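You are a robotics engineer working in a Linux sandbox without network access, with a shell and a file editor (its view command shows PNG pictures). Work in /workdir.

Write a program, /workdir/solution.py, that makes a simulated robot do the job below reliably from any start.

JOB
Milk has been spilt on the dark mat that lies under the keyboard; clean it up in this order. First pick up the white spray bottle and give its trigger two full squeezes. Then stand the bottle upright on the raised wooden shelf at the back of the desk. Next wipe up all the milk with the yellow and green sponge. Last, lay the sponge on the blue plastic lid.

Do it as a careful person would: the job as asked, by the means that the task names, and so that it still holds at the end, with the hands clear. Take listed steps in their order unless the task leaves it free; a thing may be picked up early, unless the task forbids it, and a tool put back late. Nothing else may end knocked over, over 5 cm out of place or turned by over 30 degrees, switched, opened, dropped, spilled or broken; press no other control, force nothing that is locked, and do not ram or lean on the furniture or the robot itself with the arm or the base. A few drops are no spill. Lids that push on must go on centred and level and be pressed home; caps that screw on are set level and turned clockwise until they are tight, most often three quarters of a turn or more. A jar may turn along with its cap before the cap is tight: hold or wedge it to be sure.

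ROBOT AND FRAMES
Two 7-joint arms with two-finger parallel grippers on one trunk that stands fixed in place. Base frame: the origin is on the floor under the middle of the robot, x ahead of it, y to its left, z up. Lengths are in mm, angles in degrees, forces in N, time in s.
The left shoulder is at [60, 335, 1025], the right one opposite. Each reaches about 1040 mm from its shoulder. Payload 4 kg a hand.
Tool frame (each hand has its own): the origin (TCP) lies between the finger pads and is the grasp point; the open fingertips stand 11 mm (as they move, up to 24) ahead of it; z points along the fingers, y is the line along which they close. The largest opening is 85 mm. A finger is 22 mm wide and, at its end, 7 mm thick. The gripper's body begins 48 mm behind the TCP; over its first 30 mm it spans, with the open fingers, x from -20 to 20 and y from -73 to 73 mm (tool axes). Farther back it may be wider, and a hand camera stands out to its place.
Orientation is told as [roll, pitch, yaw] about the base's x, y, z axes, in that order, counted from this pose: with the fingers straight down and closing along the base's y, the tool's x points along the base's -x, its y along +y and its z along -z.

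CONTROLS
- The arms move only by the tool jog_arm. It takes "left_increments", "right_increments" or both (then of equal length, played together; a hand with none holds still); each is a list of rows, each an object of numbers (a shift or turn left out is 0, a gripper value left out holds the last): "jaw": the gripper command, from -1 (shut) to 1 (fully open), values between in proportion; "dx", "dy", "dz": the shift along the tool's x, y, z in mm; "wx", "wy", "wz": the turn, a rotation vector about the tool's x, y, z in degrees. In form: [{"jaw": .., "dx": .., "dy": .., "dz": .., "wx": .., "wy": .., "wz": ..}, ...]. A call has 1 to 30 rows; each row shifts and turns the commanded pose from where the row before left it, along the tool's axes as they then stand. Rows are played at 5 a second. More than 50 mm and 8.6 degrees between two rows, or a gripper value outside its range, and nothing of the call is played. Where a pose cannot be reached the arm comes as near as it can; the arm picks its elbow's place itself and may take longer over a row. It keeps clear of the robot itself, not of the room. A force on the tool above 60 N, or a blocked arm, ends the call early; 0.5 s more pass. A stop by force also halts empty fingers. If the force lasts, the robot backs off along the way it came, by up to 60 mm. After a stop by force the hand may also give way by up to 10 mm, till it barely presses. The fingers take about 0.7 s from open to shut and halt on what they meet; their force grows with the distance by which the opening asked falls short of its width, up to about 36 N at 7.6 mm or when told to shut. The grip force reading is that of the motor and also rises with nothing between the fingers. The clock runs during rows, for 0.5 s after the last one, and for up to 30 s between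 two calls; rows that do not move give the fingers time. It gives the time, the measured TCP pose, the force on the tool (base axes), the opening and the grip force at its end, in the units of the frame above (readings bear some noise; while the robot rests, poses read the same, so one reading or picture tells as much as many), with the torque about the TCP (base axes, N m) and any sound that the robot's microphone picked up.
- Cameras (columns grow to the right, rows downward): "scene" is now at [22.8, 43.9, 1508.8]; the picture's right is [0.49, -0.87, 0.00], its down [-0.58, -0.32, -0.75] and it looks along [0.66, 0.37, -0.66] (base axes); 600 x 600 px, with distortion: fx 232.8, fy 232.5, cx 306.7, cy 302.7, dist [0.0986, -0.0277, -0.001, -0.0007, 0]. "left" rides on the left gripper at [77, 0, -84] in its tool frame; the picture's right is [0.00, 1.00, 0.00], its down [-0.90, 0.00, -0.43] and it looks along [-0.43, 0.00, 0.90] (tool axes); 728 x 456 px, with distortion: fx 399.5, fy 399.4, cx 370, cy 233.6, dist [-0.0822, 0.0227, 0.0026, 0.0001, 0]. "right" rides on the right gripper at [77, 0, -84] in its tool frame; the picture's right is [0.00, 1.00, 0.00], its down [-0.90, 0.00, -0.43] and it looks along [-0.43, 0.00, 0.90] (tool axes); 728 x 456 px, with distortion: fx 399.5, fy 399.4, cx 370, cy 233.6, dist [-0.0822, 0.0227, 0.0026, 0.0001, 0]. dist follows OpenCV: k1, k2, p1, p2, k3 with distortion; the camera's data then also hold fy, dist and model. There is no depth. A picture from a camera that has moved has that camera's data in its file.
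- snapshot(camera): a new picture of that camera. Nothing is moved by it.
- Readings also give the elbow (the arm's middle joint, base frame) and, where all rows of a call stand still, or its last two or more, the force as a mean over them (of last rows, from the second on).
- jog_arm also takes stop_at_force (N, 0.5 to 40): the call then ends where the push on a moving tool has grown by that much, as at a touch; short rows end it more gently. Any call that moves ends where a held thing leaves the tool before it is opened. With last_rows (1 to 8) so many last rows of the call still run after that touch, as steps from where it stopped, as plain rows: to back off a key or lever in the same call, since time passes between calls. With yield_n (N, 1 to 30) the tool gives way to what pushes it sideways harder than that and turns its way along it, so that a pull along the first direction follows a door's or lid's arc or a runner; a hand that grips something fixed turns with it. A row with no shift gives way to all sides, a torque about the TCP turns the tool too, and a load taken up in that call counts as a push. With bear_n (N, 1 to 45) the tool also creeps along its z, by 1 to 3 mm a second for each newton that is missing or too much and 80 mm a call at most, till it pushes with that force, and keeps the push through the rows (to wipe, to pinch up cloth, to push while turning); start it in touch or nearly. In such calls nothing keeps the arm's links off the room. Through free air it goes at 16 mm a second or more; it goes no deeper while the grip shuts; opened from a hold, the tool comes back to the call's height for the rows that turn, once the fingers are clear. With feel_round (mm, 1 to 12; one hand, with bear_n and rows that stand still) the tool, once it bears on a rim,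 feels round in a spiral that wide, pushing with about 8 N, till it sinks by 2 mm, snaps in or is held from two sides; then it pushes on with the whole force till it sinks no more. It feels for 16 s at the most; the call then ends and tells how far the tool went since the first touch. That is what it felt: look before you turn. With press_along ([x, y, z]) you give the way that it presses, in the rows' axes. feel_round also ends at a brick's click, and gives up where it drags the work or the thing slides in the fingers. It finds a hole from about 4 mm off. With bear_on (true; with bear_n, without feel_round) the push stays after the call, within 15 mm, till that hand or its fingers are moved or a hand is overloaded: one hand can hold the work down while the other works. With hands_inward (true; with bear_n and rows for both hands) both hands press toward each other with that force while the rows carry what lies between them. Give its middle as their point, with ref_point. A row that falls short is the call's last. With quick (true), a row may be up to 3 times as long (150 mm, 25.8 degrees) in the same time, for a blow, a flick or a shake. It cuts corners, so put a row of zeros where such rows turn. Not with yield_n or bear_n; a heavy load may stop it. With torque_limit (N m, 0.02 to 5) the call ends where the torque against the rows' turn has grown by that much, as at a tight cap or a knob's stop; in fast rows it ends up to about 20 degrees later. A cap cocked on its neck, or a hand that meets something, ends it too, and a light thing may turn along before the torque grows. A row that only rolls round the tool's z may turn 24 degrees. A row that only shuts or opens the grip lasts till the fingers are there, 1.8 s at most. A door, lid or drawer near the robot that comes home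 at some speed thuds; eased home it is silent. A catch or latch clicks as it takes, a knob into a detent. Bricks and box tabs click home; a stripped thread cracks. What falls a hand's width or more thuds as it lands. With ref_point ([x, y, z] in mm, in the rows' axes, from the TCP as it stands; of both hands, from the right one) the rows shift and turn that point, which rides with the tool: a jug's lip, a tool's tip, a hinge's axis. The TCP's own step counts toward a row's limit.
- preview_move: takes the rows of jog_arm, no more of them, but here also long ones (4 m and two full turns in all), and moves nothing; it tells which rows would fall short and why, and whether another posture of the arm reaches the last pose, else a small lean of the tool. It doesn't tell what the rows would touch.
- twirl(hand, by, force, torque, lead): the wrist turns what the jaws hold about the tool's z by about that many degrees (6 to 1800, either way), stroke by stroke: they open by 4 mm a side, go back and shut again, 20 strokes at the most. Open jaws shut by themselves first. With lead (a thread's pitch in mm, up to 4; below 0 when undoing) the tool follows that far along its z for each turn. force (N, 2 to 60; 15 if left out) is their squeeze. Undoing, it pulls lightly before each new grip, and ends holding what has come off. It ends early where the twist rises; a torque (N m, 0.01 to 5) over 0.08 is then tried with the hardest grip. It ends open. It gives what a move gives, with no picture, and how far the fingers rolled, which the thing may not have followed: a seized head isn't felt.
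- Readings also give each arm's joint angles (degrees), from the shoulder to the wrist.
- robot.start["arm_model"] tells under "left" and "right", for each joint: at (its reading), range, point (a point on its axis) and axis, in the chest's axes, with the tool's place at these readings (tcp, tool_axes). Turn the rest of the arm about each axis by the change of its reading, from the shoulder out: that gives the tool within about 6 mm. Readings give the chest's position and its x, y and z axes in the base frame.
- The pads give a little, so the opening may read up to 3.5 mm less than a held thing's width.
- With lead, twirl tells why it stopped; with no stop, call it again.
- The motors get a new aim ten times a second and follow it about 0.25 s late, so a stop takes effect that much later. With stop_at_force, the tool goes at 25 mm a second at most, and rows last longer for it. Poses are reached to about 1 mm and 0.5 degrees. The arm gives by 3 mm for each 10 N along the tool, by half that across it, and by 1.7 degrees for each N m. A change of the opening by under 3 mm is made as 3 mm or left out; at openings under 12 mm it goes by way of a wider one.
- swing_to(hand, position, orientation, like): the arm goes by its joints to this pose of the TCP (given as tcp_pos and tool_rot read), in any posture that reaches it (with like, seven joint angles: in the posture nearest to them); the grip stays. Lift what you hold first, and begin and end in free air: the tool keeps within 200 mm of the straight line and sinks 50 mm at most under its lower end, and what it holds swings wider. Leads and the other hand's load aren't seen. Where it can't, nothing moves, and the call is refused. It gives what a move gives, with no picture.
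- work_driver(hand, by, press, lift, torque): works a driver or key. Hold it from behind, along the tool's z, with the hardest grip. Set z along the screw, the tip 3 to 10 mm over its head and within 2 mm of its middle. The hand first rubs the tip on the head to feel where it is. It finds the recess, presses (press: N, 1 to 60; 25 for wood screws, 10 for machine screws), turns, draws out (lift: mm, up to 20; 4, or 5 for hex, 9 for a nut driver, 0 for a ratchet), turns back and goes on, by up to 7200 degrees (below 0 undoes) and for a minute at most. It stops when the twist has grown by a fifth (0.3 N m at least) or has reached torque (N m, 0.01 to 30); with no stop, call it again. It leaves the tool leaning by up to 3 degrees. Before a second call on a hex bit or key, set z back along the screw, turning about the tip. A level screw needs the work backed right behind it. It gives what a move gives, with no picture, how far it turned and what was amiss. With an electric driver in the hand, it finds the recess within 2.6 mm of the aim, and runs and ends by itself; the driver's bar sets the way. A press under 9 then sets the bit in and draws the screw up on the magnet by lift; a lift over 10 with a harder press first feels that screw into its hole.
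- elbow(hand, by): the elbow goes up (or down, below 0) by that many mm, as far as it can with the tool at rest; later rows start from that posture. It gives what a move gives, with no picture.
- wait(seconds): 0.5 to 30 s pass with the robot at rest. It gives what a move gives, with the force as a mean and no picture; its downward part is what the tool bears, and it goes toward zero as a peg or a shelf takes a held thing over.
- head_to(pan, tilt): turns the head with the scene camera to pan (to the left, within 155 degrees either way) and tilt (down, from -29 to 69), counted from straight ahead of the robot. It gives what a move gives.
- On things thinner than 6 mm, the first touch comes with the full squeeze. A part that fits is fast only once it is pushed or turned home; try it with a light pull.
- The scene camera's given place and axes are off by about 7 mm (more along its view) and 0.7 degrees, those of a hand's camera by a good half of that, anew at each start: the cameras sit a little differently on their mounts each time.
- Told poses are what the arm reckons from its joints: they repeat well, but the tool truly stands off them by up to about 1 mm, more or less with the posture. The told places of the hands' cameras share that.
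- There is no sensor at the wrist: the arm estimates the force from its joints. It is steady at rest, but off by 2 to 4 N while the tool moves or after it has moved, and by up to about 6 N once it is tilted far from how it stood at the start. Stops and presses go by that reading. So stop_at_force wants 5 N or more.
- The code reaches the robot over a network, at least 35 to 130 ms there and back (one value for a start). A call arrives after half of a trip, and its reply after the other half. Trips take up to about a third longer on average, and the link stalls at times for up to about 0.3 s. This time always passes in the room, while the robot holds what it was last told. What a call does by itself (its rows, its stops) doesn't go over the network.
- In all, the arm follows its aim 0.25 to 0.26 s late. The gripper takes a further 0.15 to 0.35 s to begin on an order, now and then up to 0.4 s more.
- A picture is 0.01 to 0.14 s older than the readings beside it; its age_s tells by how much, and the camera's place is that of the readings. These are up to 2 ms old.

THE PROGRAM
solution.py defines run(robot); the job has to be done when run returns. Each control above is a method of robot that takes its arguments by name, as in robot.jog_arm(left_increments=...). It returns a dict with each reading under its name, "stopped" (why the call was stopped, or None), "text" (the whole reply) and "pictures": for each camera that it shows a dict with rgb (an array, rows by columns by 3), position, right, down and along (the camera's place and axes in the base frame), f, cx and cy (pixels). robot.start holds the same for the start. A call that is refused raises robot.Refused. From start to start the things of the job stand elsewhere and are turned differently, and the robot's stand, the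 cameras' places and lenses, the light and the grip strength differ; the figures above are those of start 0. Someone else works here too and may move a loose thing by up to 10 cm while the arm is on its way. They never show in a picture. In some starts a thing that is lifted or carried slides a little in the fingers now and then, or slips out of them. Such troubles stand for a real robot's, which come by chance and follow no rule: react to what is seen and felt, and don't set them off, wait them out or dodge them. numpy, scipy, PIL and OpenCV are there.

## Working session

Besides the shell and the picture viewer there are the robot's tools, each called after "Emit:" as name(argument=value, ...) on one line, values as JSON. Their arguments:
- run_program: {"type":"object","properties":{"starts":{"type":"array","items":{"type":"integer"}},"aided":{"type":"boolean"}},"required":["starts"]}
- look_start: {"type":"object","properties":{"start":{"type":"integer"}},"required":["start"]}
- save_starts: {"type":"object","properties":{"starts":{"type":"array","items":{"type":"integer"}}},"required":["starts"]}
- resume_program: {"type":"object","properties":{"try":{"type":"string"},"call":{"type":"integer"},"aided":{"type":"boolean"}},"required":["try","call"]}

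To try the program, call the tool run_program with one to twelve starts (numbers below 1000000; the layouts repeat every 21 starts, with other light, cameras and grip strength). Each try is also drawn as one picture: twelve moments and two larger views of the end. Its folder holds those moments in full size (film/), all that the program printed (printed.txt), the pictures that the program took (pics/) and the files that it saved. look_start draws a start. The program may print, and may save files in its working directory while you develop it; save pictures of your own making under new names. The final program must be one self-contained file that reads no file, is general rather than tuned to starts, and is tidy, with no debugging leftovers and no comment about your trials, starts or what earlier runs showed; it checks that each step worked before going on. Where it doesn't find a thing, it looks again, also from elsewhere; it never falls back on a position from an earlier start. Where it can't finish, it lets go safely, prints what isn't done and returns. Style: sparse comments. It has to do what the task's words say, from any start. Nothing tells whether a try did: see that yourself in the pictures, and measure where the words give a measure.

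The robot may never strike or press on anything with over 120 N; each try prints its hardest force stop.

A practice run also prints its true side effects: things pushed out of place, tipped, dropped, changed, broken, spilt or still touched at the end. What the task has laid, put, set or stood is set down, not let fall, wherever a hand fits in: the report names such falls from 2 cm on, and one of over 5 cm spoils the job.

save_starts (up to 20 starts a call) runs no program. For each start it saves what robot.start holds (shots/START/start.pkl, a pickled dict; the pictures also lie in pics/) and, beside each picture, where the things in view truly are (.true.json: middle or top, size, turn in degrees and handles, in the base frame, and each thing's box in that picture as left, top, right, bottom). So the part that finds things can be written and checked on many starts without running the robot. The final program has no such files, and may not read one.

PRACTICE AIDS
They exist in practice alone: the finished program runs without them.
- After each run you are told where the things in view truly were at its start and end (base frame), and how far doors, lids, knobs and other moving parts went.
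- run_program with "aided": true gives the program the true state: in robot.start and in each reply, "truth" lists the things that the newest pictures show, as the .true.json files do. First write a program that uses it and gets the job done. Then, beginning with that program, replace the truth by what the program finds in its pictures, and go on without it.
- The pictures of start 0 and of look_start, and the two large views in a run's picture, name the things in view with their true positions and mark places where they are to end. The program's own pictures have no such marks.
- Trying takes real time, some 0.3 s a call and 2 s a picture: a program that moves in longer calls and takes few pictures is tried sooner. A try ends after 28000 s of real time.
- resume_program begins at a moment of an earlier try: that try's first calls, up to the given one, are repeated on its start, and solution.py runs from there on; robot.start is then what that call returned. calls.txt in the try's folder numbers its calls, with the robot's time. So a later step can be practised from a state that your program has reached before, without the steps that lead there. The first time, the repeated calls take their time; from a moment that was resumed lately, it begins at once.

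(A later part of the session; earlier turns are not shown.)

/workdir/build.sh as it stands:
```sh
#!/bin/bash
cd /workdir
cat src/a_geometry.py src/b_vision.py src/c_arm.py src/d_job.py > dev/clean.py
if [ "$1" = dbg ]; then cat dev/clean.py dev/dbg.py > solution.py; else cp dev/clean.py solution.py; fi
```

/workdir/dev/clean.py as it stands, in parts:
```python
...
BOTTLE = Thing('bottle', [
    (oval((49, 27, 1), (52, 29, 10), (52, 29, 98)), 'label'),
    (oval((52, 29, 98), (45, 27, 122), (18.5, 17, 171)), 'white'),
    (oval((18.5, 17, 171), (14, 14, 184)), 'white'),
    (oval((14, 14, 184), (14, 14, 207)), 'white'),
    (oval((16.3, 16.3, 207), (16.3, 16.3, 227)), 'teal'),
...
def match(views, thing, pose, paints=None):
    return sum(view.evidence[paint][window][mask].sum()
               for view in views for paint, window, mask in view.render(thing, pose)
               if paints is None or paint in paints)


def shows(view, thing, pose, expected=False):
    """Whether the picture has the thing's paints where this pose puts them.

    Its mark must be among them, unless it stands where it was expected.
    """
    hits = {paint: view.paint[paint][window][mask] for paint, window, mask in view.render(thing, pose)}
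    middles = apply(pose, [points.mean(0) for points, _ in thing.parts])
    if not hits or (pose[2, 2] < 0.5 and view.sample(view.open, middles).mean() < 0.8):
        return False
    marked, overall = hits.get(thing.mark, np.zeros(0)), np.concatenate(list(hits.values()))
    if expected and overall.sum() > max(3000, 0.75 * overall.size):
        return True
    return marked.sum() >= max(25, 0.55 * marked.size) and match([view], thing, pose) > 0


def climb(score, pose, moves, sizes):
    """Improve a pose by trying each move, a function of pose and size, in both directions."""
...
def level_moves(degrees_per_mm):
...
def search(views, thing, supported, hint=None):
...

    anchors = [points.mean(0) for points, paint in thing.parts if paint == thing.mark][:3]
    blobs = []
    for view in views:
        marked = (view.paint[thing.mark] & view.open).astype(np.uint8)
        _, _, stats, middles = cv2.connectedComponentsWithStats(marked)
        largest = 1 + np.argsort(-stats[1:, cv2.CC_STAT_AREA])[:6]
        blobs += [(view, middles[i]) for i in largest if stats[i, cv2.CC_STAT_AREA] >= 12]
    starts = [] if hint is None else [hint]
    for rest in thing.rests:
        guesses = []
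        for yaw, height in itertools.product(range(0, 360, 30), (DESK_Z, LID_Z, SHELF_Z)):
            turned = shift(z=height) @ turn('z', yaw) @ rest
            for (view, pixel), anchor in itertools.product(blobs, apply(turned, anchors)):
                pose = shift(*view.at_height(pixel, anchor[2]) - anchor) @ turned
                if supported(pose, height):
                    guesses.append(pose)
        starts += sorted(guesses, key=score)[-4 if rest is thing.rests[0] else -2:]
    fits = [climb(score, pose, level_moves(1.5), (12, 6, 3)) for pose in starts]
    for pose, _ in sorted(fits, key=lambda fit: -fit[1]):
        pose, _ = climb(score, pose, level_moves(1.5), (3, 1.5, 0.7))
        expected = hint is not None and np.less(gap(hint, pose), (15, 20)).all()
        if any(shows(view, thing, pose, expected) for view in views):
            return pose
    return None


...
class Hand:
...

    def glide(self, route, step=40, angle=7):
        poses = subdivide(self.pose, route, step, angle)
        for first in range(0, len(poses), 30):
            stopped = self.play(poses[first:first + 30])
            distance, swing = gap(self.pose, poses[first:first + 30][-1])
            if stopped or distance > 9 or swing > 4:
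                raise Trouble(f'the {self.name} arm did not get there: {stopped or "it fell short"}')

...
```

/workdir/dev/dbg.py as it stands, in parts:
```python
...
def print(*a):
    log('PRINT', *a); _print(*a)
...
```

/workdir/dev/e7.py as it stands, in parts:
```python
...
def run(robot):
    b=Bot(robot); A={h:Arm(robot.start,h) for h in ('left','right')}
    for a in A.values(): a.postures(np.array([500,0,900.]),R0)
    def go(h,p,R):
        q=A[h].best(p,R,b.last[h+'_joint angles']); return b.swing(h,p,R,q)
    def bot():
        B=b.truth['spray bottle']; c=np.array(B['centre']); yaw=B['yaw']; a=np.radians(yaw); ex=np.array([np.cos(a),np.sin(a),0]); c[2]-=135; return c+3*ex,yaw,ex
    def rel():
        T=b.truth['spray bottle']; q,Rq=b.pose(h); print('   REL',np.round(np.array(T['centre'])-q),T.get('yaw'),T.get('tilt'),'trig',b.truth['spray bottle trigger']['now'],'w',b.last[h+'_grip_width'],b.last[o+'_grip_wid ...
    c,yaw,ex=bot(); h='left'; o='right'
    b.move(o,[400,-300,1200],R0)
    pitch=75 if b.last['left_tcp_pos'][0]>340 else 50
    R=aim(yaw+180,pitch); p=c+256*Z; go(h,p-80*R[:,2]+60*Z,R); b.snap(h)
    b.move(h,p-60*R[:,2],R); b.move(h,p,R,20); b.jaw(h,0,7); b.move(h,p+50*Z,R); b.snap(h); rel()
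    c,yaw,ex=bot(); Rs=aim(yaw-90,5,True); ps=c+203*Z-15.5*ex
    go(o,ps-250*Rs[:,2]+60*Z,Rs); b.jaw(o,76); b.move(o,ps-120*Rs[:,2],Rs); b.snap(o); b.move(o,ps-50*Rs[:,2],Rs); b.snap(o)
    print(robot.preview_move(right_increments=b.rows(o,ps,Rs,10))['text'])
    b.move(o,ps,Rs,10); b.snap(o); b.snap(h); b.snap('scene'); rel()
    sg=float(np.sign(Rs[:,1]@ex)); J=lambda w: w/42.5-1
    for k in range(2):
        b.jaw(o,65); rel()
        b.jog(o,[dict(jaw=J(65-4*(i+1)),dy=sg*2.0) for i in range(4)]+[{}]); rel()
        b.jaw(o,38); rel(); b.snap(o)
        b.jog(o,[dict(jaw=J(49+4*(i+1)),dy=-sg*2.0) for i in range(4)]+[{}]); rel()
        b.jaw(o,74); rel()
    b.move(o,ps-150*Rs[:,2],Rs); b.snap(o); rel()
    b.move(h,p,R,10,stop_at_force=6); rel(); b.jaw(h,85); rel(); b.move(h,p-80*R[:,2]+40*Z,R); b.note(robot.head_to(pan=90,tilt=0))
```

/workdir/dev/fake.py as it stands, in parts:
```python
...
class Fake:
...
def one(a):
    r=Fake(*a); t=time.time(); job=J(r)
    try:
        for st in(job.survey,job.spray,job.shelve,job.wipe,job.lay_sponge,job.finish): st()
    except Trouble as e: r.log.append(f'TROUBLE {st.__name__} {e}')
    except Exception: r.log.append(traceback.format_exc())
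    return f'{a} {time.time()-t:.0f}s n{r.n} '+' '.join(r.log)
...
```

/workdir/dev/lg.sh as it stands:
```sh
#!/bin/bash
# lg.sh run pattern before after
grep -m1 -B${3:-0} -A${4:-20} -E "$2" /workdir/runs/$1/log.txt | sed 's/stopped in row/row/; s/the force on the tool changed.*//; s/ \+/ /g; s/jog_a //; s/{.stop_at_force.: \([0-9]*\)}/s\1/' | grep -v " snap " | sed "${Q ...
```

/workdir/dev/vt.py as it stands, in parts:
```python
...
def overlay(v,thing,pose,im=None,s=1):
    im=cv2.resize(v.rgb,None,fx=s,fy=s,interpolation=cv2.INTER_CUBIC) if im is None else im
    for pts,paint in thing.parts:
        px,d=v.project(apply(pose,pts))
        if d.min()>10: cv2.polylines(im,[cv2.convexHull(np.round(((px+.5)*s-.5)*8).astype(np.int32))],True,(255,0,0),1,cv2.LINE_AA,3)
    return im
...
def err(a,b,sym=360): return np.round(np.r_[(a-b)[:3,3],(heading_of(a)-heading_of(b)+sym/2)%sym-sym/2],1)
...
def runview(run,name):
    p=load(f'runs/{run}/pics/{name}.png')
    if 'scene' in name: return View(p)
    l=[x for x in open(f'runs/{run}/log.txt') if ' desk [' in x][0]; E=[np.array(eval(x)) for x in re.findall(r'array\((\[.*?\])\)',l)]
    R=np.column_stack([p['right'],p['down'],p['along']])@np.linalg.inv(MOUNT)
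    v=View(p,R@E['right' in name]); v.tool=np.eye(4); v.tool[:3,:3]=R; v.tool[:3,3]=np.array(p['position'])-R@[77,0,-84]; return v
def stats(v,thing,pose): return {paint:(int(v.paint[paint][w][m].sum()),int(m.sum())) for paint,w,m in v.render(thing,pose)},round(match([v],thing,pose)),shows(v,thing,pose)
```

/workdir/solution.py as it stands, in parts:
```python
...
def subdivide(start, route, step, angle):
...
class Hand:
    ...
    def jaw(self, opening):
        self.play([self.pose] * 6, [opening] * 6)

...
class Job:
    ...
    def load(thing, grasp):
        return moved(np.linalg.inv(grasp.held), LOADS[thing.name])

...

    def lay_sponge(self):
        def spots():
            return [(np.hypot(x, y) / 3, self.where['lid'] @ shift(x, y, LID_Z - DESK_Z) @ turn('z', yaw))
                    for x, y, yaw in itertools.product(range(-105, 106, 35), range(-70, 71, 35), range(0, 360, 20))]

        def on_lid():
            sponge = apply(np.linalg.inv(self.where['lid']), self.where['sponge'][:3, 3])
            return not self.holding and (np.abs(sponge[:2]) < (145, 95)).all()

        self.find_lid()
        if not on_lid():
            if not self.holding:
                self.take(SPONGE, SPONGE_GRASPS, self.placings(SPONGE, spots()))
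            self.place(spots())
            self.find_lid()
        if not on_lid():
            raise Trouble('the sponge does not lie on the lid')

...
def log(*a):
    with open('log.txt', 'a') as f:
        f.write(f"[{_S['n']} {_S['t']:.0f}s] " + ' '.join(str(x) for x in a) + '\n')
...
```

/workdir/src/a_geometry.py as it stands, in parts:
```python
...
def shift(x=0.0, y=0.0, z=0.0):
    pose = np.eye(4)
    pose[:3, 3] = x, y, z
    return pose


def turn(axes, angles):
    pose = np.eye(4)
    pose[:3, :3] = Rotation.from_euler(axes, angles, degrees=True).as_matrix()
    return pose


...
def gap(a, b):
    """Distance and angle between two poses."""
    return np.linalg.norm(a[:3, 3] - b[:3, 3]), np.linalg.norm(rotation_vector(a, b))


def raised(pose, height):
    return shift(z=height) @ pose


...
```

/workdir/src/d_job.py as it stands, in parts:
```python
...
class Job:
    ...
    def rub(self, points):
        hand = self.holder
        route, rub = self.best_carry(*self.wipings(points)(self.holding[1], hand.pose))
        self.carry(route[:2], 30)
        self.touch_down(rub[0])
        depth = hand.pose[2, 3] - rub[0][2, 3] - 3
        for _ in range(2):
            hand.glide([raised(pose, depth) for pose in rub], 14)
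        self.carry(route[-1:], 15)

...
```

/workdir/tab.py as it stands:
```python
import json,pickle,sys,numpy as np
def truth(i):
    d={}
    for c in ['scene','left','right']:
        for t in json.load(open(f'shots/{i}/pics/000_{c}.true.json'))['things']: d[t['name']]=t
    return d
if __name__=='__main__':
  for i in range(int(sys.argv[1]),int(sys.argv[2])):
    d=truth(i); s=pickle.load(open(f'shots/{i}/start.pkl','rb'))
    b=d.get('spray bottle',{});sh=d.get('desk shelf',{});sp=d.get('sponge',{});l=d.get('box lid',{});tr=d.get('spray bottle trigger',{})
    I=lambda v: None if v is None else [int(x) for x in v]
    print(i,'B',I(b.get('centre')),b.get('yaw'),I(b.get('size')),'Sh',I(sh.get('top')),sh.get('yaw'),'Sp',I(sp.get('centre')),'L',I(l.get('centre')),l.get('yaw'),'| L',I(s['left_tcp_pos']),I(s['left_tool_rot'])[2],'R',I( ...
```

```bash
cd /workdir; grep -l "approach FAILED" runs/016*/log.txt; cat dev/vt.py; for r in $(grep -l "approach FAILED" runs/016*/log.txt | cut -d/ -f2); do dev/lg.sh $r "approach FAILED" 12 8 | grep -E "spot|FAILED|pick"; ls runs/$r/pics | grep png | tr '\n' ' '; echo; done
```

```text
runs/016_start1003/log.txt
runs/016_start1008/log.txt
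runs/016_start1010/log.txt
import sys,json,glob,pickle,time,os
os.chdir('/workdir'); sys.path.insert(0,'/workdir')
exec(open('src/a_geometry.py').read()+open('src/b_vision.py').read())
from PIL import Image
from tab import truth
def load(f):
    c=json.load(open(f.replace('.png','.json'))); c['rgb']=np.array(Image.open(f).convert('RGB')); return c
def tp(st,h): return shift(*st[h+'_tcp_pos'])@turn('xyz',st[h+'_tool_rot'])@FINGERS_DOWN
def tbottle(t): return shift(t['centre'][0],t['centre'][1],t['centre'][2]-135)@turn('z',t['yaw'])@shift(3)
def tsponge(t):
    k=np.array(t['corners']); e1,e2=k[1]-k[0],k[2]-k[1]; e=e1 if np.linalg.norm(e1)>np.linalg.norm(e2) else e2
    return shift(t['centre'][0],t['centre'][1],t['centre'][2]-16)@turn('z',bearing((0,0),e))
def tdesk(t): return shift(*t['centre'][:2])@turn('z',t['yaw'])
def overlay(v,thing,pose,im=None,s=1):
    im=cv2.resize(v.rgb,None,fx=s,fy=s,interpolation=cv2.INTER_CUBIC) if im is None else im
    for pts,paint in thing.parts:
        px,d=v.project(apply(pose,pts))
        if d.min()>10: cv2.polylines(im,[cv2.convexHull(np.round(((px+.5)*s-.5)*8).astype(np.int32))],True,(255,0,0),1,cv2.LINE_AA,3)
    return im
def startviews(i):
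    st=pickle.load(open(f'shots/{i}/start.pkl','rb')); V=[View(st['pictures']['scene'])]
    for h in ('left','right'):
        T=tp(st,h); e=mounting_error(View(st['pictures'][h]),T); V.append(View(st['pictures'][h],T[:3,:3]@e))
    return V
def err(a,b,sym=360): return np.round(np.r_[(a-b)[:3,3],(heading_of(a)-heading_of(b)+sym/2)%sym-sym/2],1)
import re
np.set_printoptions(precision=1,suppress=True,linewidth=180)
MOUNT=np.column_stack([[0,1,0],[-.9026,0,-.4305],[-.4305,0,.9026]])
def runview(run,name):
    p=load(f'runs/{run}/pics/{name}.png')
    if 'scene' in name: return View(p)
    l=[x for x in open(f'runs/{run}/log.txt') if ' desk [' in x][0]; E=[np.array(eval(x)) for x in re.findall(r'array\((\[.*?\])\)',l)]
    R=np.column_stack([p['right'],p['down'],p['along']])@np.linalg.inv(MOUNT)
    v=View(p,R@E['right' in name]); v.tool=np.eye(4); v.tool[:3,:3]=R; v.tool[:3,3]=np.array(p['position'])-R@[77,0,-84]; return v
def stats(v,thing,pose): return {paint:(int(v.paint[paint][w][m].sum()),int(m.sum())) for paint,w,m in v.render(thing,pose)},round(match([v],thing,pose)),shows(v,thing,pose)
[59 111s] spot bottle [602.9 334.5 705. ] h106 up0 
[62 114s] spot bottle NONE 
[65 116s] spot bottle [600.8 337.3 705. ] h106 up0 
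[65 116s] approach FAILED
[69 121s] spot bottle [602.9 333.7 705. ] h105 up0 
[72 124s] spot bottle [602.9 333.7 705. ] h105 up0 
000_left.png 000_right.png 000_scene.png 008_left.png 013_left.png 017_left.png 031_right.png 035_right.png 053_right.png 064_left.png 076_left.png 079_left.png 083_left.png 087_left.png 091_left.png 105_left.png 108_left.png 118_left.png 121_left.png 129_left.png 145_left.png 147_left.png 150_scene.png 158_left.png 160_left.png 163_scene.png 
[62 114s] spot bottle [569.7 241.8 705. ] h104 up0 
[65 117s] spot bottle NONE 
[68 120s] spot bottle [570.2 241.3 705. ] h104 up0 
[68 120s] approach FAILED
[72 126s] spot bottle [571.9 239. 705. ] h105 up0 
[75 130s] spot bottle [571.9 239. 705. ] h104 up0 
000_left.png 000_right.png 000_scene.png 008_left.png 017_left.png 021_left.png 035_right.png 039_right.png 058_right.png 069_left.png 080_left.png 084_left.png 087_left.png 092_left.png 096_left.png 111_left.png 114_left.png 123_left.png 126_left.png 134_left.png 152_left.png 156_left.png 159_left.png 179_left.png 181_left.png 184_scene.png 193_left.png 195_left.png 198_scene.png 
[55 92s] pick bottle
[59 99s] spot bottle [696.9 236.8 705. ] h125 up0 
[62 102s] spot bottle NONE 
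[65 104s] spot bottle [697.4 237. 705. ] h125 up0 
[65 104s] approach FAILED
[69 110s] spot bottle [696.2 234.4 705. ] h126 up0 
[72 112s] spot bottle [694.1 239.5 705. ] h126 up0 
000_left.png 000_right.png 000_scene.png 008_left.png 011_left.png 015_scene.png 020_left.png 023_left.png 036_right.png 040_right.png 059_right.png 070_left.png 075_left.png 078_left.png 082_left.png 087_left.png 090_left.png 104_left.png 108_left.png 113_left.png 116_left.png 124_left.png 138_left.png 140_left.png 143_scene.png 151_left.png 153_left.png 156_scene.png 
```

```bash
cd /workdir; cat > dev/t20.py <<'E'
exec(open('/workdir/dev/vt.py').read())
ims=[]
for run,name,p in [('016_start1003','079_left',(602.9,334.5,106)),('016_start1008','084_left',(569.7,241.8,104)),('016_start1010','078_left',(696.9,236.8,125))]:
    v=runview(run,name); P=shift(p[0],p[1],705)@turn('z',p[2])
    sc=lambda q:match([v],BOTTLE,q)
    F,_=climb(sc,P,level_moves(1.5),(12,6,3)); F,_=climb(sc,F,level_moves(1.5),(3,1.5,.7))
    print(stats(v,BOTTLE,P),stats(v,BOTTLE,F),err(F,P))
    ims.append(np.vstack([overlay(v,BOTTLE,P),overlay(v,BOTTLE,F)]))
Image.fromarray(np.hstack(ims)).resize((1456,608)).save('pics/m.png')
E
python3 dev/t20.py
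```

```text
({'label': (425, 463), 'teal': (0, 435), 'white': (36409, 38322)}, 33056, np.False_) ({'label': (0, 0), 'teal': (0, 129), 'white': (41377, 44673)}, 37604, np.False_) [-10.6  24.1   0.    0. ]
({'label': (332, 477), 'teal': (0, 433), 'white': (32632, 38135)}, 26650, np.False_) ({'label': (332, 477), 'teal': (0, 433), 'white': (32632, 38135)}, 26650, np.False_) [0. 0. 0. 0.]
({'label': (597, 656), 'teal': (0, 623), 'white': (26659, 36185)}, 16062, np.False_) ({'label': (189, 306), 'teal': (0, 377), 'white': (27203, 37623)}, 16573, np.False_) [-3.2  4.7  0.  -1. ]
```

View /workdir/pics/m.png

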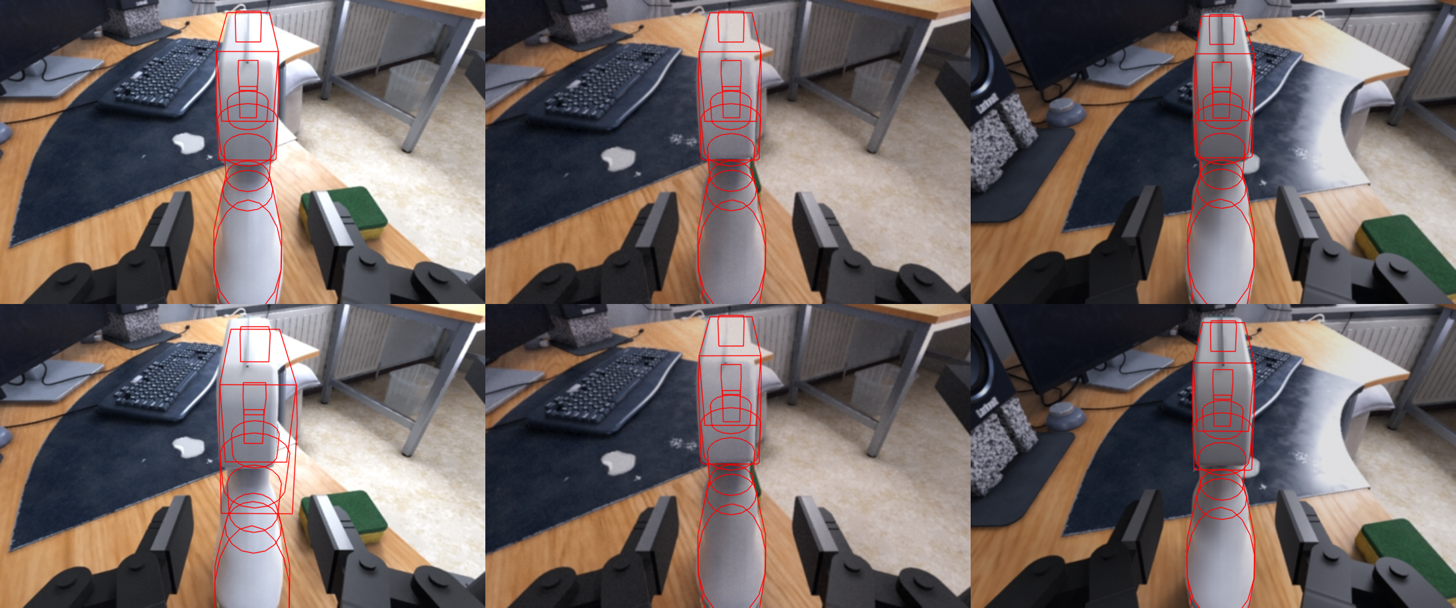

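```bash
cd /workdir; python3 - <<'E'
from dev.ed import *
sub(B,'''    for pose, _ in sorted(fits, key=lambda fit: -fit[1]):
        pose, _ = climb(score, pose, level_moves(1.5), (3, 1.5, 0.7))
        expected = hint is not None and np.less(gap(hint, pose), (15, 20)).all()
''','''    refined = (climb(score, pose, level_moves(1.5), (3, 1.5, 0.7))[0]
               for pose, _ in sorted(fits, key=lambda fit: -fit[1]))
    for pose in itertools.chain(refined, hints):
        expected = hint is not None and np.less(gap(hint, pose), (12, 10)).all()
''')
sub(B,'''    starts = [] if hint is None else [hint]
''','''    hints = [] if hint is None else [hint]
    starts = list(hints)
''')
sub(B,"max(3000, 0.75 * overall.size)","max(3000, 0.68 * overall.size)")
sub(C,"def glide(self, route, step=40, angle=7):","def glide(self, route, step=40, angle=7, tolerance=9):")
sub(C,"if stopped or distance > 9 or swing > 4:","if stopped or distance > tolerance or swing > tolerance / 2:")
sub(D,"hand.glide([raised(pose, depth) for pose in rub], 14)","hand.glide([raised(pose, depth) for pose in rub], 14, tolerance=20)")
E
./build.sh dbg; cat > dev/t21.py <<'E'
import sys; sys.argv=['x']
exec(open('/workdir/dev/fake.py').read().split("if __name__")[0])
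np.set_printoptions(precision=1,suppress=True,linewidth=160)
oj=Fake.jog_arm
def jog(s,**k):
    n=len(s.log); key=[x for x in k if 'incr' in x][0]; h=key.split('_')[0]; q=np.array(s.r[h+'_joint angles']); p=np.array(s.r[h+'_tcp_pos']); r=oj(s,**k)
    if len(s.log)>n: print(s.n,h,len(k[key]),q,p,'->',r[h+'_joint angles'],r[h+'_tcp_pos'],[f.name for f in traceback.extract_stack()][-6:-1])
    return r
Fake.jog_arm=jog
for a in ((2,3),(18,3)): print(one(a))
E
python3 dev/t21.py | cut -c1-260
```

```text
73 left 30 [ 29.3  42.2  26.9  98.6 101.  -31.6 -89. ] [671.2 119.  857.9] -> [  65.5   56.8   68.5  111.7  115.3  -25.9 -177.4] [514.4 393.8 817.1] ['place', 'place', 'carry', 'glide', 'play']
74 left 3 [  65.5   56.8   68.5  111.7  115.3  -25.9 -177.4] [514.4 393.8 817.1] -> [  47.3   81.7   89.    90.1  132.   -79.5 -256. ] [498.7 421.3 813. ] ['place', 'place', 'carry', 'glide', 'play']
75 left 25 [  47.3   81.7   89.    90.1  132.   -79.5 -256. ] [498.7 421.3 813. ] -> [  42.5   82.6   89.2   87.1  132.1  -84.2 -262.5] [498.7 421.3 765. ] ['place', 'place', 'touch_down', 'feel', 'play']
76 left 6 [  42.5   82.6   89.2   87.1  132.1  -84.2 -262.5] [498.7 421.3 765. ] -> [  42.4   86.5   86.3   87.4  128.5  -81.5 -264. ] [498.7 421.3 765. ] ['place', 'place', 'release', 'jaw', 'play']
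(2, 3) 4s n80 b(0,75) ST[10,-240,53 miss -20] >-80,-260,60 bN(180,15) >410,-110,140 s(180,55) rub-138,-503,-83 JOGFAIL JOGFAIL JOGFAIL JOGFAIL >-0,-35,80
7 left 11 [  64.3   11.9    0.4  112.7   65.5   71.8 -120. ] [ 455.8  128.1 1103.1] -> [ 22.4   5.1  13.6 111.7  12.   17.3 -10.2] [ 771.8  424.8 1074.3] ['pick', 'pick', 'travel', 'glide', 'play']
8 left 6 [ 22.4   5.1  13.6 111.7  12.   17.3 -10.2] [ 771.8  424.8 1074.3] -> [-671.6  158.6 -202.   193.2  239.1  310.8  234.7] [ 771.8  424.8 1074.3] ['pick', 'pick', 'approach', 'jaw', 'play']
9 left 4 [-671.6  158.6 -202.   193.2  239.1  310.8  234.7] [ 771.8  424.8 1074.3] -> [-1105.4  -122.5   388.4   204.    979.9   308.7   -69.1] [ 796.8  400.3 1013.7] ['pick', 'pick', 'approach', 'glide', 'play']
10 left 2 [-1105.4  -122.5   388.4   204.    979.9   308.7   -69.1] [ 796.8  400.3 1013.7] -> [-501.3  109.1  682.6  278.  1255.7 1084.5  802. ] [805.7 391.5 992. ] ['pick', 'pick', 'approach', 'glide', 'play']
11 left 8 [-501.3  109.1  682.6  278.  1255.7 1084.5  802. ] [805.7 391.5 992. ] -> [-440.8  247.6  542.8 -181.6 1313.6  648.3  703.8] [818.2 379.3 961.7] ['take', 'pick', 'pick', 'feel', 'play']
12 left 6 [-440.8  247.6  542.8 -181.6 1313.6  648.3  703.8] [818.2 379.3 961.7] -> [-749.4   68.3  725.    16.7 1524.5  482.   522.9] [818.2 379.3 961.7] ['take', 'pick', 'pick', 'jaw', 'play']
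13 left 4 [-749.4   68.3  725.    16.7 1524.5  482.   522.9] [818.2 379.3 961.7] -> [-804.9  124.   931.2 -256.7 1919.3  486.4  954.8] [ 818.2  379.3 1009.7] ['pick', 'pick', 'carry', 'glide', 'play']
(18, 3) 1s n13 JOGFAIL JOGFAIL JOGFAIL JOGFAIL JOGFAIL JOGFAIL JOGFAIL b(0,60) TROUBLE spray no way to carry the bottle there
```

```bash
cd /workdir; grep -E "left the tool|not in the hand|slid|no rest|missed" runs/*/log.txt | cut -c1-230 | head -30; ls runs | wc -l; ls runs | cut -d_ -f1 | uniq -c | tr '\n' ' '
```

```text
runs/007_start92/log.txt:STOP stopped in row 3 (left hand): the held thing left the tool; the commanded pose is now the measured one
runs/007_start92/log.txt:   REL spray bottle [  -4.   -1. -183.] -47.0 1 w 0.0 32.0 z 1023 t 24.2 topped in row 3 (left hand): the held thing left the tool; the commanded pose is now the measured one
runs/011_start6/log.txt:[61 101s] PRINT Trouble while squeezing the trigger twice: the bottle finds no rest there.
runs/011_start6/log.txt:[135 234s] PRINT Trouble while laying the sponge on the lid: the sponge finds no rest there.
runs/012_start29/log.txt:[87 167s] PRINT Trouble while wiping up the milk: the fingers missed the sponge.
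runs/012_start29/log.txt:[104 193s] PRINT Trouble while wiping up the milk: the fingers missed the sponge.
runs/013_start215/log.txt:[68 125s] PRINT Trouble while standing the bottle on the shelf: the bottle finds no rest there.
runs/013_start229/log.txt:[28 49s] PRINT Trouble while squeezing the trigger twice: the bottle has slid in the fingers.
77
      1 003       1 004      12 005      10 006      12 007       1 008       2 009       2 010       2 011       8 012      12 013       1 014       1 015      12 016 
```

```bash
cd /workdir; for d in runs/016_*; do echo -n "$(grep -c -i click $d/log.txt) "; done; echo; grep -i -m3 click runs/016_start1000/log.txt | cut -c1-220; grep -h -o -i -E "\['[^']*(sound|heard)[^]]*\]" runs/01[236]*/log.txt | sort | uniq -c
cat > dev/mkfault.py <<'E'
import pickle,sys
T=eval(sys.argv[1])
keys={tuple(pickle.load(open(f'/workdir/shots/{i}/start.pkl','rb'))['left_tcp_pos']):f for i,f in T.items()}
keys={tuple(round(float(x)) for x in k):f for k,f in keys.items()}
open('/workdir/solution.py','a').write(f'\n_FAULTS={keys!r}\n'+open('/workdir/dev/fault.py').read())
E
cat > dev/fault.py <<'E'
_F={}
def _before(name,fn):
    f=getattr(Job,name)
    def g(s,*a,**k):
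        fn(s,*a); return f(s,*a,**k)
    setattr(Job,name,g)
def _fault(s,kind):
    f=_FAULTS.get(tuple(round(float(x)) for x in s.robot.start['left_tcp_pos']),{})
    _F[kind]=_F.get(kind,0)+1
    if kind in f and not _F.get(kind+'done'):
        return f[kind]
def _mv(kind,name):
    def fn(s,*a):
        v=_fault(s,kind)
        if v:
            _F[kind+'done']=1; d=s.desk[:3,:3]@[v[0],v[1],0]; s.where[name]=shift(*d)@s.where[name]@turn('z',v[2]); log('PRINT fault',kind,v)
    return fn
_before('spray',_mv('mvb','bottle')); _before('shelve',_mv('mvn','bottle')); _before('wipe',_mv('mvs','sponge')); _before('lay_sponge',_mv('mvl','lid'))
def _drop(s):
    g=s.holding[1]; s.holder.jaw(g.wide if g.shut else 45); s.holder.jaw(g.shut)
def _cdrop(s,route,*a):
    # 'drop': (nth carry call, share of the last leg)
    v=_fault(s,'drop')
    log('carry no',_F['drop'])
    if v and _F['drop']==v[0]:
        _F['dropdone']=1
        if len(route)>1: s.holder.glide(route[:-1],20,5)
        P=subdivide(s.holder.pose,route[-1:],10,3); s.holder.glide([P[int(v[1]*(len(P)-1))]],20,5); log('PRINT fault drop',s.holding[0].name,s.holder.pose[:3,3]); _drop(s)
_before('carry',_cdrop)
def _sdrop(s,*a):
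    if _fault(s,'sq') and s.squeezes==1: _F['sqdone']=1; log('PRINT fault sq'); _drop(s)
_before('squeeze',_sdrop)
E
./build.sh dbg; python3 dev/mkfault.py "{21:dict(mvb=(70,-70,60),mvs=(-60,80,40)),22:dict(mvb=(-70,70,-90),mvl=(70,70,0)),23:dict(mvn=(0,90,20),mvs=(100,0,0)),24:dict(mvn=(90,0,0),mvl=(-70,-70,20)),25:dict(drop=(2,.5)),26:dict(drop=(5,0.)),28:dict(drop=(5,.3)),30:dict(drop=(7,1.)),31:dict(drop=(11,.6)),32:dict(sq=1)}"; python3 -c "import ast;ast.parse(open('solution.py').read())"
```

```text
2 2 2 2 2 2 2 2 2 2 2 2 
[52 101s]    jog_a r 4  jaw49 [725.6 282.8 957.6] F [-2.3 -2.4  0.9] w 50.3 g 17.4  ['heard: click'] |q [ 52  71 -10  55 124  54  49]
[57 110s]    jog_a r 4  jaw49 [724.8 282.4 957.3] F [-3.2 -1.9  1.2] w 50.0 g 34.9  ['heard: click'] |q [ 52  71 -10  55 124  54  49]
     66 ['heard: click']
      1 ['heard: click, click']
```

```bash
cd /workdir; r=$(grep -l "click, click" runs/*/log.txt); echo $r; grep -B3 -A12 "click, click" $r | grep -v snap | sed 's/|q.*//; s/ \+/ /g' | cut -c1-150
```

```text
runs/012_start92/log.txt
[34 66s] jog_a r 6 jaw76 [690.1 228.9 955.2] F [-1.3 1.5 -2.7] w 76.0 g 0.0 
[34 66s] squeeze
[35 68s] jog_a r 6 jaw65 [689.7 229.4 955. ] F [-1.9 2.9 -3.2] w 65.5 g 1.4 
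[36 70s] jog_a r 4 jaw49 [689. 235.4 954.6] F [-5.3 -0.6 -2.2] w 55.8 g 11.1 ['heard: click, click']
[37 72s] jog_a r 6 jaw38 [687.5 237.9 955.8] F [-4. 0.2 -1.3] w 49.1 g 38.8 
[39 74s] jog_a r 4 jaw65 [692.4 229.7 958.4] F [-0.5 5.3 -0.5] w 65.1 g 0.7 
[40 75s] jog_a r 6 jaw76 [689.2 227.9 954.3] F [-0.8 1.4 -3.1] w 76.0 g 0.1 
[41 77s] jog_a r 6 jaw76 [689.2 227.9 954.3] F [-0.8 1.5 -3.1] w 76.0 g 0.1 
[42 79s] jog_a r 6 [561.3 209.1 966.5] F [-2.3 -1.1 -2.8] w 76.0 g 0.2 
[44 80s] hanging ('[687.3 247.6 751. ] h99 up1', 'vs expected', array([ 0.2, -1. , -0. ]), np.float64(0.0)) true [688.0, 243.0, 889.0]
[44 80s] park right
[45 84s] jog_a r 18 [ 378. -420. 1169.1] F [-1.1 0.7 2.2] w 76.0 g 0.1 
[45 84s] place
[46 86s] jog_a l 1 [ 687.3 246.8 1012.6] F [-0.1 0.9 -7.4] w 24.2 g 41.5 
```

Emit:
run_program(starts=[21,22,23,24,25,26,28,30,31,32], aided=true)

```text
start 21: the program ran to its end; ended at 18 s after 7 calls; force stops 0; side effects: sponge was laid on the spill, not wiped over it; picture: runs/017_start21/film.png
truly, at the start (base frame, mm): spray bottle middle [807.0, 395.0, 840.0], turned 19.0 degrees; spray bottle trigger middle [772.0, 383.0, 930.0], turned to -0.0 degrees (shut 0.0, open 20.0); desk shelf top [884.0, 686.0, 915.0], turned -45.0 degrees; sponge middle [610.0, 79.0, 721.0]; box lid middle [509.0, 481.0, 717.0], turned 45.0 degrees
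truly, at the end (base frame, mm): spray bottle middle [807.0, 395.0, 840.0], turned 19.0 degrees; spray bottle trigger middle [772.0, 383.0, 930.0], turned to -0.0 degrees (shut 0.0, open 20.0); desk shelf top [884.0, 686.0, 915.0], turned -45.0 degrees; sponge middle [610.0, 79.0, 721.0]; box lid middle [509.0, 481.0, 717.0], turned 45.0 degrees
truly, parts that move: spray bottle trigger turns from 0 (shut) to 20 (open) degrees: -0 at the start, -0 to -0 on the way, -0 at the end
Trouble while squeezing the trigger twice: no way to take the bottle.
Trouble while squeezing the trigger twice: no way to take the bottle.
Trouble while squeezing the trigger twice: no way to take the bottle.
Trouble while squeezing the trigger twice: no way to take the bottle.
Trouble while squeezing the trigger twice: no way to take the bottle.
Trouble while squeezing the trigger twice: no way to take the bottle.
Not done: squeezing the trigger twice; standing the bottle on the shelf; wiping up the milk; laying the sponge on the lid; taking the hands away.

start 22: the program ran to its end; ended at 238 s after 131 calls; force stops 0; side effects: none; picture: runs/017_start22/film.png
truly, at the start (base frame, mm): spray bottle middle [761.0, 370.0, 840.0], turned 156.0 degrees; spray bottle trigger middle [794.0, 355.0, 930.0], turned to -0.0 degrees (shut 0.0, open 20.0); desk shelf top [884.0, 686.0, 915.0], turned -45.0 degrees; sponge middle [623.0, 179.0, 721.0]; box lid middle [509.0, 481.0, 717.0], turned 45.0 degrees
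truly, at the end (base frame, mm): sponge middle [568.0, 435.0, 741.0]; box lid middle [509.0, 481.0, 717.0], turned 45.0 degrees
truly, parts that move: spray bottle trigger turns from 0 (shut) to 20 (open) degrees: -0 at the start, -0 to 20 on the way, -0 at the end; loudspeaker volume knob turns from 0 (shut) to 270 (open) degrees: 0 at the start, 0 to 0 on the way, 0 at the end; control key slides from 0 (shut) to 4 (open) mm: -0 at the start, -0 to -0 on the way, -0 at the end; shift key slides from 0 (shut) to 4 (open) mm: -0 at the start, -0 to -0 on the way, -0 at the end; function key slides from 0 (shut) to 4 (open) mm: -0 at the start, -0 to -0 on the way, -0 at the end; caps lock key slides from 0 (shut) to 4 (open) mm: -0 at the start, -0 to -0 on the way, -0 at the end; tab key slides from 0 (shut) to 4 (open) mm: -0 at the start, -0 to -0 on the way, -0 at the end; alt key slides from 0 (shut) to 4 (open) mm: -0 at the start, -0 to -0 on the way, -0 at the end

start 23: the program ran to its end; ended at 236 s after 136 calls; force stops 0; side effects: none; picture: runs/017_start23/film.png
truly, at the start (base frame, mm): spray bottle middle [658.0, 218.0, 840.0], turned 97.0 degrees; spray bottle trigger middle [662.0, 182.0, 930.0], turned to -0.0 degrees (shut 0.0, open 20.0); desk shelf top [849.0, 651.0, 915.0], turned -45.0 degrees; sponge middle [537.0, 89.0, 721.0]; box lid middle [474.0, 445.0, 717.0], turned 45.0 degrees
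truly, at the end (base frame, mm): sponge middle [524.0, 393.0, 741.0]; box lid middle [474.0, 445.0, 717.0], turned 45.0 degrees
truly, parts that move: spray bottle trigger turns from 0 (shut) to 20 (open) degrees: -0 at the start, -0 to 20 on the way, -0 at the end; loudspeaker volume knob turns from 0 (shut) to 270 (open) degrees: 0 at the start, 0 to 0 on the way, 0 at the end; control key slides from 0 (shut) to 4 (open) mm: -0 at the start, -0 to -0 on the way, -0 at the end; shift key slides from 0 (shut) to 4 (open) mm: -0 at the start, -0 to -0 on the way, -0 at the end; function key slides from 0 (shut) to 4 (open) mm: -0 at the start, -0 to -0 on the way, -0 at the end; caps lock key slides from 0 (shut) to 4 (open) mm: -0 at the start, -0 to -0 on the way, -0 at the end; tab key slides from 0 (shut) to 4 (open) mm: -0 at the start, -0 to -0 on the way, -0 at the end; tick key slides from 0 (shut) to 4 (open) mm: -0 at the start, -0 to -0 on the way, -0 at the end

start 24: the program ran to its end; ended at 251 s after 132 calls; force stops 0; side effects: none; picture: runs/017_start24/film.png
truly, at the start (base frame, mm): spray bottle middle [839.0, 370.0, 840.0], turned 44.0 degrees; spray bottle trigger middle [812.0, 344.0, 930.0], turned to -0.0 degrees (shut 0.0, open 20.0); desk shelf top [884.0, 615.0, 915.0], turned -45.0 degrees; sponge middle [618.0, 115.0, 721.0]; box lid middle [509.0, 410.0, 717.0], turned 45.0 degrees
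truly, at the end (base frame, mm): sponge middle [515.0, 374.0, 741.0]; box lid middle [509.0, 410.0, 717.0], turned 45.0 degrees
truly, parts that move: spray bottle trigger turns from 0 (shut) to 20 (open) degrees: -0 at the start, -0 to 20 on the way, -0 at the end; loudspeaker volume knob turns from 0 (shut) to 270 (open) degrees: 0 at the start, 0 to 0 on the way, 0 at the end; control key slides from 0 (shut) to 4 (open) mm: -0 at the start, -0 to -0 on the way, -0 at the end; function key slides from 0 (shut) to 4 (open) mm: -0 at the start, -0 to -0 on the way, -0 at the end; shift key slides from 0 (shut) to 4 (open) mm: -0 at the start, -0 to -0 on the way, -0 at the end; alt key slides from 0 (shut) to 4 (open) mm: -0 at the start, -0 to -0 on the way, -0 at the end; caps lock key slides from 0 (shut) to 4 (open) mm: -0 at the start, -0 to -0 on the way, -0 at the end; letter z key slides from 0 (shut) to 4 (open) mm: -0 at the start, -0 to -0 on the way, -0 at the end

start 25: the program ran to its end; ended at 261 s after 145 calls; force stops 0; side effects: none; picture: runs/017_start25/film.png
truly, at the start (base frame, mm): spray bottle middle [579.0, 220.0, 840.0], turned 132.0 degrees; spray bottle trigger middle [603.0, 193.0, 930.0], turned to -0.0 degrees (shut 0.0, open 20.0); desk shelf top [849.0, 651.0, 915.0], turned -45.0 degrees; sponge middle [750.0, 262.0, 721.0]; box lid middle [474.0, 445.0, 717.0], turned 45.0 degrees
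truly, at the end (base frame, mm): sponge middle [474.0, 376.0, 741.0]; box lid middle [474.0, 445.0, 717.0], turned 45.0 degrees
truly, parts that move: spray bottle trigger turns from 0 (shut) to 20 (open) degrees: -0 at the start, -0 to 20 on the way, -0 at the end; space key slides from 0 (shut) to 4 (open) mm: -0 at the start, -0 to -0 on the way, -0 at the end; alt key slides from 0 (shut) to 4 (open) mm: -0 at the start, -0 to -0 on the way, -0 at the end; function key slides from 0 (shut) to 4 (open) mm: -0 at the start, -0 to -0 on the way, -0 at the end; second alt key slides from 0 (shut) to 4 (open) mm: -0 at the start, -0 to -0 on the way, -0 at the end; letter b key slides from 0 (shut) to 4 (open) mm: -0 at the start, -0 to -0 on the way, -0 at the end; letter n key slides from 0 (shut) to 4 (open) mm: -0 at the start, -0 to -0 on the way, -0 at the end; letter v key slides from 0 (shut) to 4 (open) mm: -0 at the start, -0 to -0 on the way, -0 at the end
Trouble while squeezing the trigger twice: the bottle is not in the hand.

start 26: the program ran to its end; ended at 862 s after 571 calls; force stops 0; side effects: spray tipped; spray was dropped, not set down; sponge was laid on the spill, not wiped over it; picture: runs/017_start26/film.png
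truly, at the start (base frame, mm): spray bottle middle [358.0, -789.0, 840.0], turned 99.0 degrees; desk shelf top [686.0, -884.0, 915.0], turned -135.0 degrees; sponge middle [226.0, -561.0, 721.0]; box lid middle [481.0, -509.0, 717.0], turned -45.0 degrees
truly, at the end (base frame, mm): spray bottle middle [137.0, -762.0, 759.0], turned 104.0 degrees; spray bottle trigger middle [59.0, -810.0, 726.0], turned to -0.0 degrees (shut 0.0, open 20.0); desk shelf top [686.0, -884.0, 915.0], turned -135.0 degrees; sponge middle [226.0, -561.0, 721.0]; box lid middle [481.0, -509.0, 717.0], turned -45.0 degrees
truly, parts that move: spray bottle trigger turns from 0 (shut) to 20 (open) degrees: -0 at the start, -0 to 20 on the way, -0 at the end; loudspeaker volume knob turns from 0 (shut) to 270 (open) degrees: 0 at the start, 0 to 0 on the way, 0 at the end; control key slides from 0 (shut) to 4 (open) mm: -0 at the start, -0 to -0 on the way, -0 at the end; shift key slides from 0 (shut) to 4 (open) mm: -0 at the start, -0 to -0 on the way, -0 at the end; function key slides from 0 (shut) to 4 (open) mm: -0 at the start, -0 to -0 on the way, -0 at the end; caps lock key slides from 0 (shut) to 4 (open) mm: -0 at the start, -0 to -0 on the way, -0 at the end; tab key slides from 0 (shut) to 4 (open) mm: -0 at the start, -0 to -0 on the way, -0 at the end; alt key slides from 0 (shut) to 4 (open) mm: -0 at the start, -0 to -0 on the way, -0 at the end
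Trouble while standing the bottle on the shelf: the bottle is not in the hand.
Trouble while standing the bottle on the shelf: the bottle is never where it was seen.
Trouble while standing the bottle on the shelf: the bottle is never where it was seen.
Trouble while standing the bottle on the shelf: the bottle is never where it was seen.
Trouble while standing the bottle on the shelf: the bottle is never where it was seen.
Trouble while standing the bottle on the shelf: the bottle is never where it was seen.
Not done: standing the bottle on the shelf; wiping up the milk; laying the sponge on the lid; taking the hands away.

start 28: the program ran to its end; ended at 263 s after 145 calls; force stops 0; side effects: none; picture: runs/017_start28/film.png
truly, at the start (base frame, mm): spray bottle middle [684.0, 253.0, 840.0], turned 43.0 degrees; spray bottle trigger middle [657.0, 228.0, 930.0], turned to -0.0 degrees (shut 0.0, open 20.0); sponge middle [579.0, 155.0, 721.0]; box lid middle [509.0, 481.0, 717.0], turned 45.0 degrees
truly, at the end (base frame, mm): sponge middle [555.0, 433.0, 741.0]; box lid middle [509.0, 481.0, 717.0], turned 45.0 degrees
truly, parts that move: spray bottle trigger turns from 0 (shut) to 20 (open) degrees: -0 at the start, -0 to 20 on the way, -0 at the end; control key slides from 0 (shut) to 4 (open) mm: -0 at the start, -0 to -0 on the way, -0 at the end; shift key slides from 0 (shut) to 4 (open) mm: -0 at the start, -0 to -0 on the way, -0 at the end; loudspeaker volume knob turns from 0 (shut) to 270 (open) degrees: 0 at the start, 0 to 0 on the way, 0 at the end; function key slides from 0 (shut) to 4 (open) mm: -0 at the start, -0 to -0 on the way, -0 at the end; caps lock key slides from 0 (shut) to 4 (open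) mm: -0 at the start, -0 to -0 on the way, -0 at the end; alt key slides from 0 (shut) to 4 (open) mm: -0 at the start, -0 to -0 on the way, -0 at the end; letter z key slides from 0 (shut) to 4 (open) mm: -0 at the start, -0 to -0 on the way, -0 at the end
Trouble while squeezing the trigger twice: the bottle is not in the hand.

start 30: the program ran to its end; ended at 282 s after 151 calls; force stops 0; side effects: none; picture: runs/017_start30/film.png
truly, at the start (base frame, mm): spray bottle middle [710.0, 272.0, 840.0], turned -9.0 degrees; spray bottle trigger middle [674.0, 278.0, 930.0], turned to -0.0 degrees (shut 0.0, open 20.0); desk shelf top [884.0, 615.0, 915.0], turned -45.0 degrees; sponge middle [560.0, 163.0, 721.0]; box lid middle [509.0, 410.0, 717.0], turned 45.0 degrees
truly, at the end (base frame, mm): sponge middle [538.0, 389.0, 741.0]; box lid middle [509.0, 410.0, 717.0], turned 45.0 degrees
truly, parts that move: spray bottle trigger turns from 0 (shut) to 20 (open) degrees: -0 at the start, -0 to 20 on the way, -0 at the end; loudspeaker volume knob turns from 0 (shut) to 270 (open) degrees: 0 at the start, 0 to 0 on the way, 0 at the end; alt key slides from 0 (shut) to 4 (open) mm: -0 at the start, -0 to -0 on the way, -0 at the end; letter x key slides from 0 (shut) to 4 (open) mm: -0 at the start, -0 to -0 on the way, -0 at the end; space key slides from 0 (shut) to 4 (open) mm: -0 at the start, -0 to -0 on the way, -0 at the end; dot key slides from 0 (shut) to 4 (open) mm: -0 at the start, -0 to -0 on the way, -0 at the end; second alt key slides from 0 (shut) to 4 (open) mm: -0 at the start, -0 to -0 on the way, -0 at the end; control key slides from 0 (shut) to 4 (open) mm: -0 at the start, -0 to -0 on the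 way, -0 at the end
Trouble while wiping up the milk: the sponge is not in the hand.

start 31: the program ran to its end; ended at 341 s after 197 calls; force stops 0; side effects: none; picture: runs/017_start31/film.png
truly, at the start (base frame, mm): spray bottle middle [769.0, 514.0, 840.0], turned -166.0 degrees; spray bottle trigger middle [804.0, 523.0, 930.0], turned to -0.0 degrees (shut 0.0, open 20.0); desk shelf top [813.0, 828.0, 915.0], turned -45.0 degrees; sponge middle [706.0, 372.0, 721.0]; box lid middle [438.0, 622.0, 717.0], turned 45.0 degrees
truly, at the end (base frame, mm): sponge middle [498.0, 594.0, 741.0]; box lid middle [438.0, 622.0, 717.0], turned 45.0 degrees
truly, parts that move: spray bottle trigger turns from 0 (shut) to 20 (open) degrees: -0 at the start, -0 to 20 on the way, -0 at the end; loudspeaker volume knob turns from 0 (shut) to 270 (open) degrees: 0 at the start, 0 to 0 on the way, 0 at the end; control key slides from 0 (shut) to 4 (open) mm: -0 at the start, -0 to -0 on the way, -0 at the end; shift key slides from 0 (shut) to 4 (open) mm: -0 at the start, -0 to -0 on the way, -0 at the end; caps lock key slides from 0 (shut) to 4 (open) mm: -0 at the start, -0 to -0 on the way, -0 at the end; function key slides from 0 (shut) to 4 (open) mm: -0 at the start, -0 to -0 on the way, -0 at the end; tab key slides from 0 (shut) to 4 (open) mm: -0 at the start, -0 to -0 on the way, -0 at the end; tick key slides from 0 (shut) to 4 (open) mm: -0 at the start, -0 to -0 on the way, -0 at the end
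Trouble while squeezing the trigger twice: the left arm did not get there: stopped in row 5 (left hand): the held thing left the tool; the commanded pose is now the measured one.
Trouble while squeezing the trigger twice: the bottle has slid in the fingers.
Trouble while wiping up the milk: the sponge is not in the hand.

start 32: the program ran to its end; ended at 235 s after 124 calls; force stops 0; side effects: none; picture: runs/017_start32/film.png
truly, at the start (base frame, mm): spray bottle middle [658.0, 346.0, 840.0], turned 90.0 degrees; spray bottle trigger middle [658.0, 310.0, 930.0], turned to -0.0 degrees (shut 0.0, open 20.0); desk shelf top [848.0, 722.0, 915.0], turned -45.0 degrees; sponge middle [537.0, 232.0, 721.0]; box lid middle [474.0, 516.0, 717.0], turned 45.0 degrees
truly, at the end (base frame, mm): sponge middle [505.0, 489.0, 741.0]; box lid middle [463.0, 527.0, 717.0], turned 46.0 degrees
truly, parts that move: spray bottle trigger turns from 0 (shut) to 20 (open) degrees: -0 at the start, -0 to 20 on the way, -0 at the end; loudspeaker volume knob turns from 0 (shut) to 270 (open) degrees: 0 at the start, 0 to 0 on the way, 0 at the end; control key slides from 0 (shut) to 4 (open) mm: -0 at the start, -0 to -0 on the way, -0 at the end; shift key slides from 0 (shut) to 4 (open) mm: -0 at the start, -0 to -0 on the way, -0 at the end; caps lock key slides from 0 (shut) to 4 (open) mm: -0 at the start, -0 to -0 on the way, -0 at the end; function key slides from 0 (shut) to 4 (open) mm: -0 at the start, -0 to -0 on the way, -0 at the end; alt key slides from 0 (shut) to 4 (open) mm: -0 at the start, -0 to -0 on the way, -0 at the end; letter z key slides from 0 (shut) to 4 (open) mm: -0 at the start, -0 to -0 on the way, -0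 at the end
Trouble while squeezing the trigger twice: the right arm did not get there: it fell short.
```

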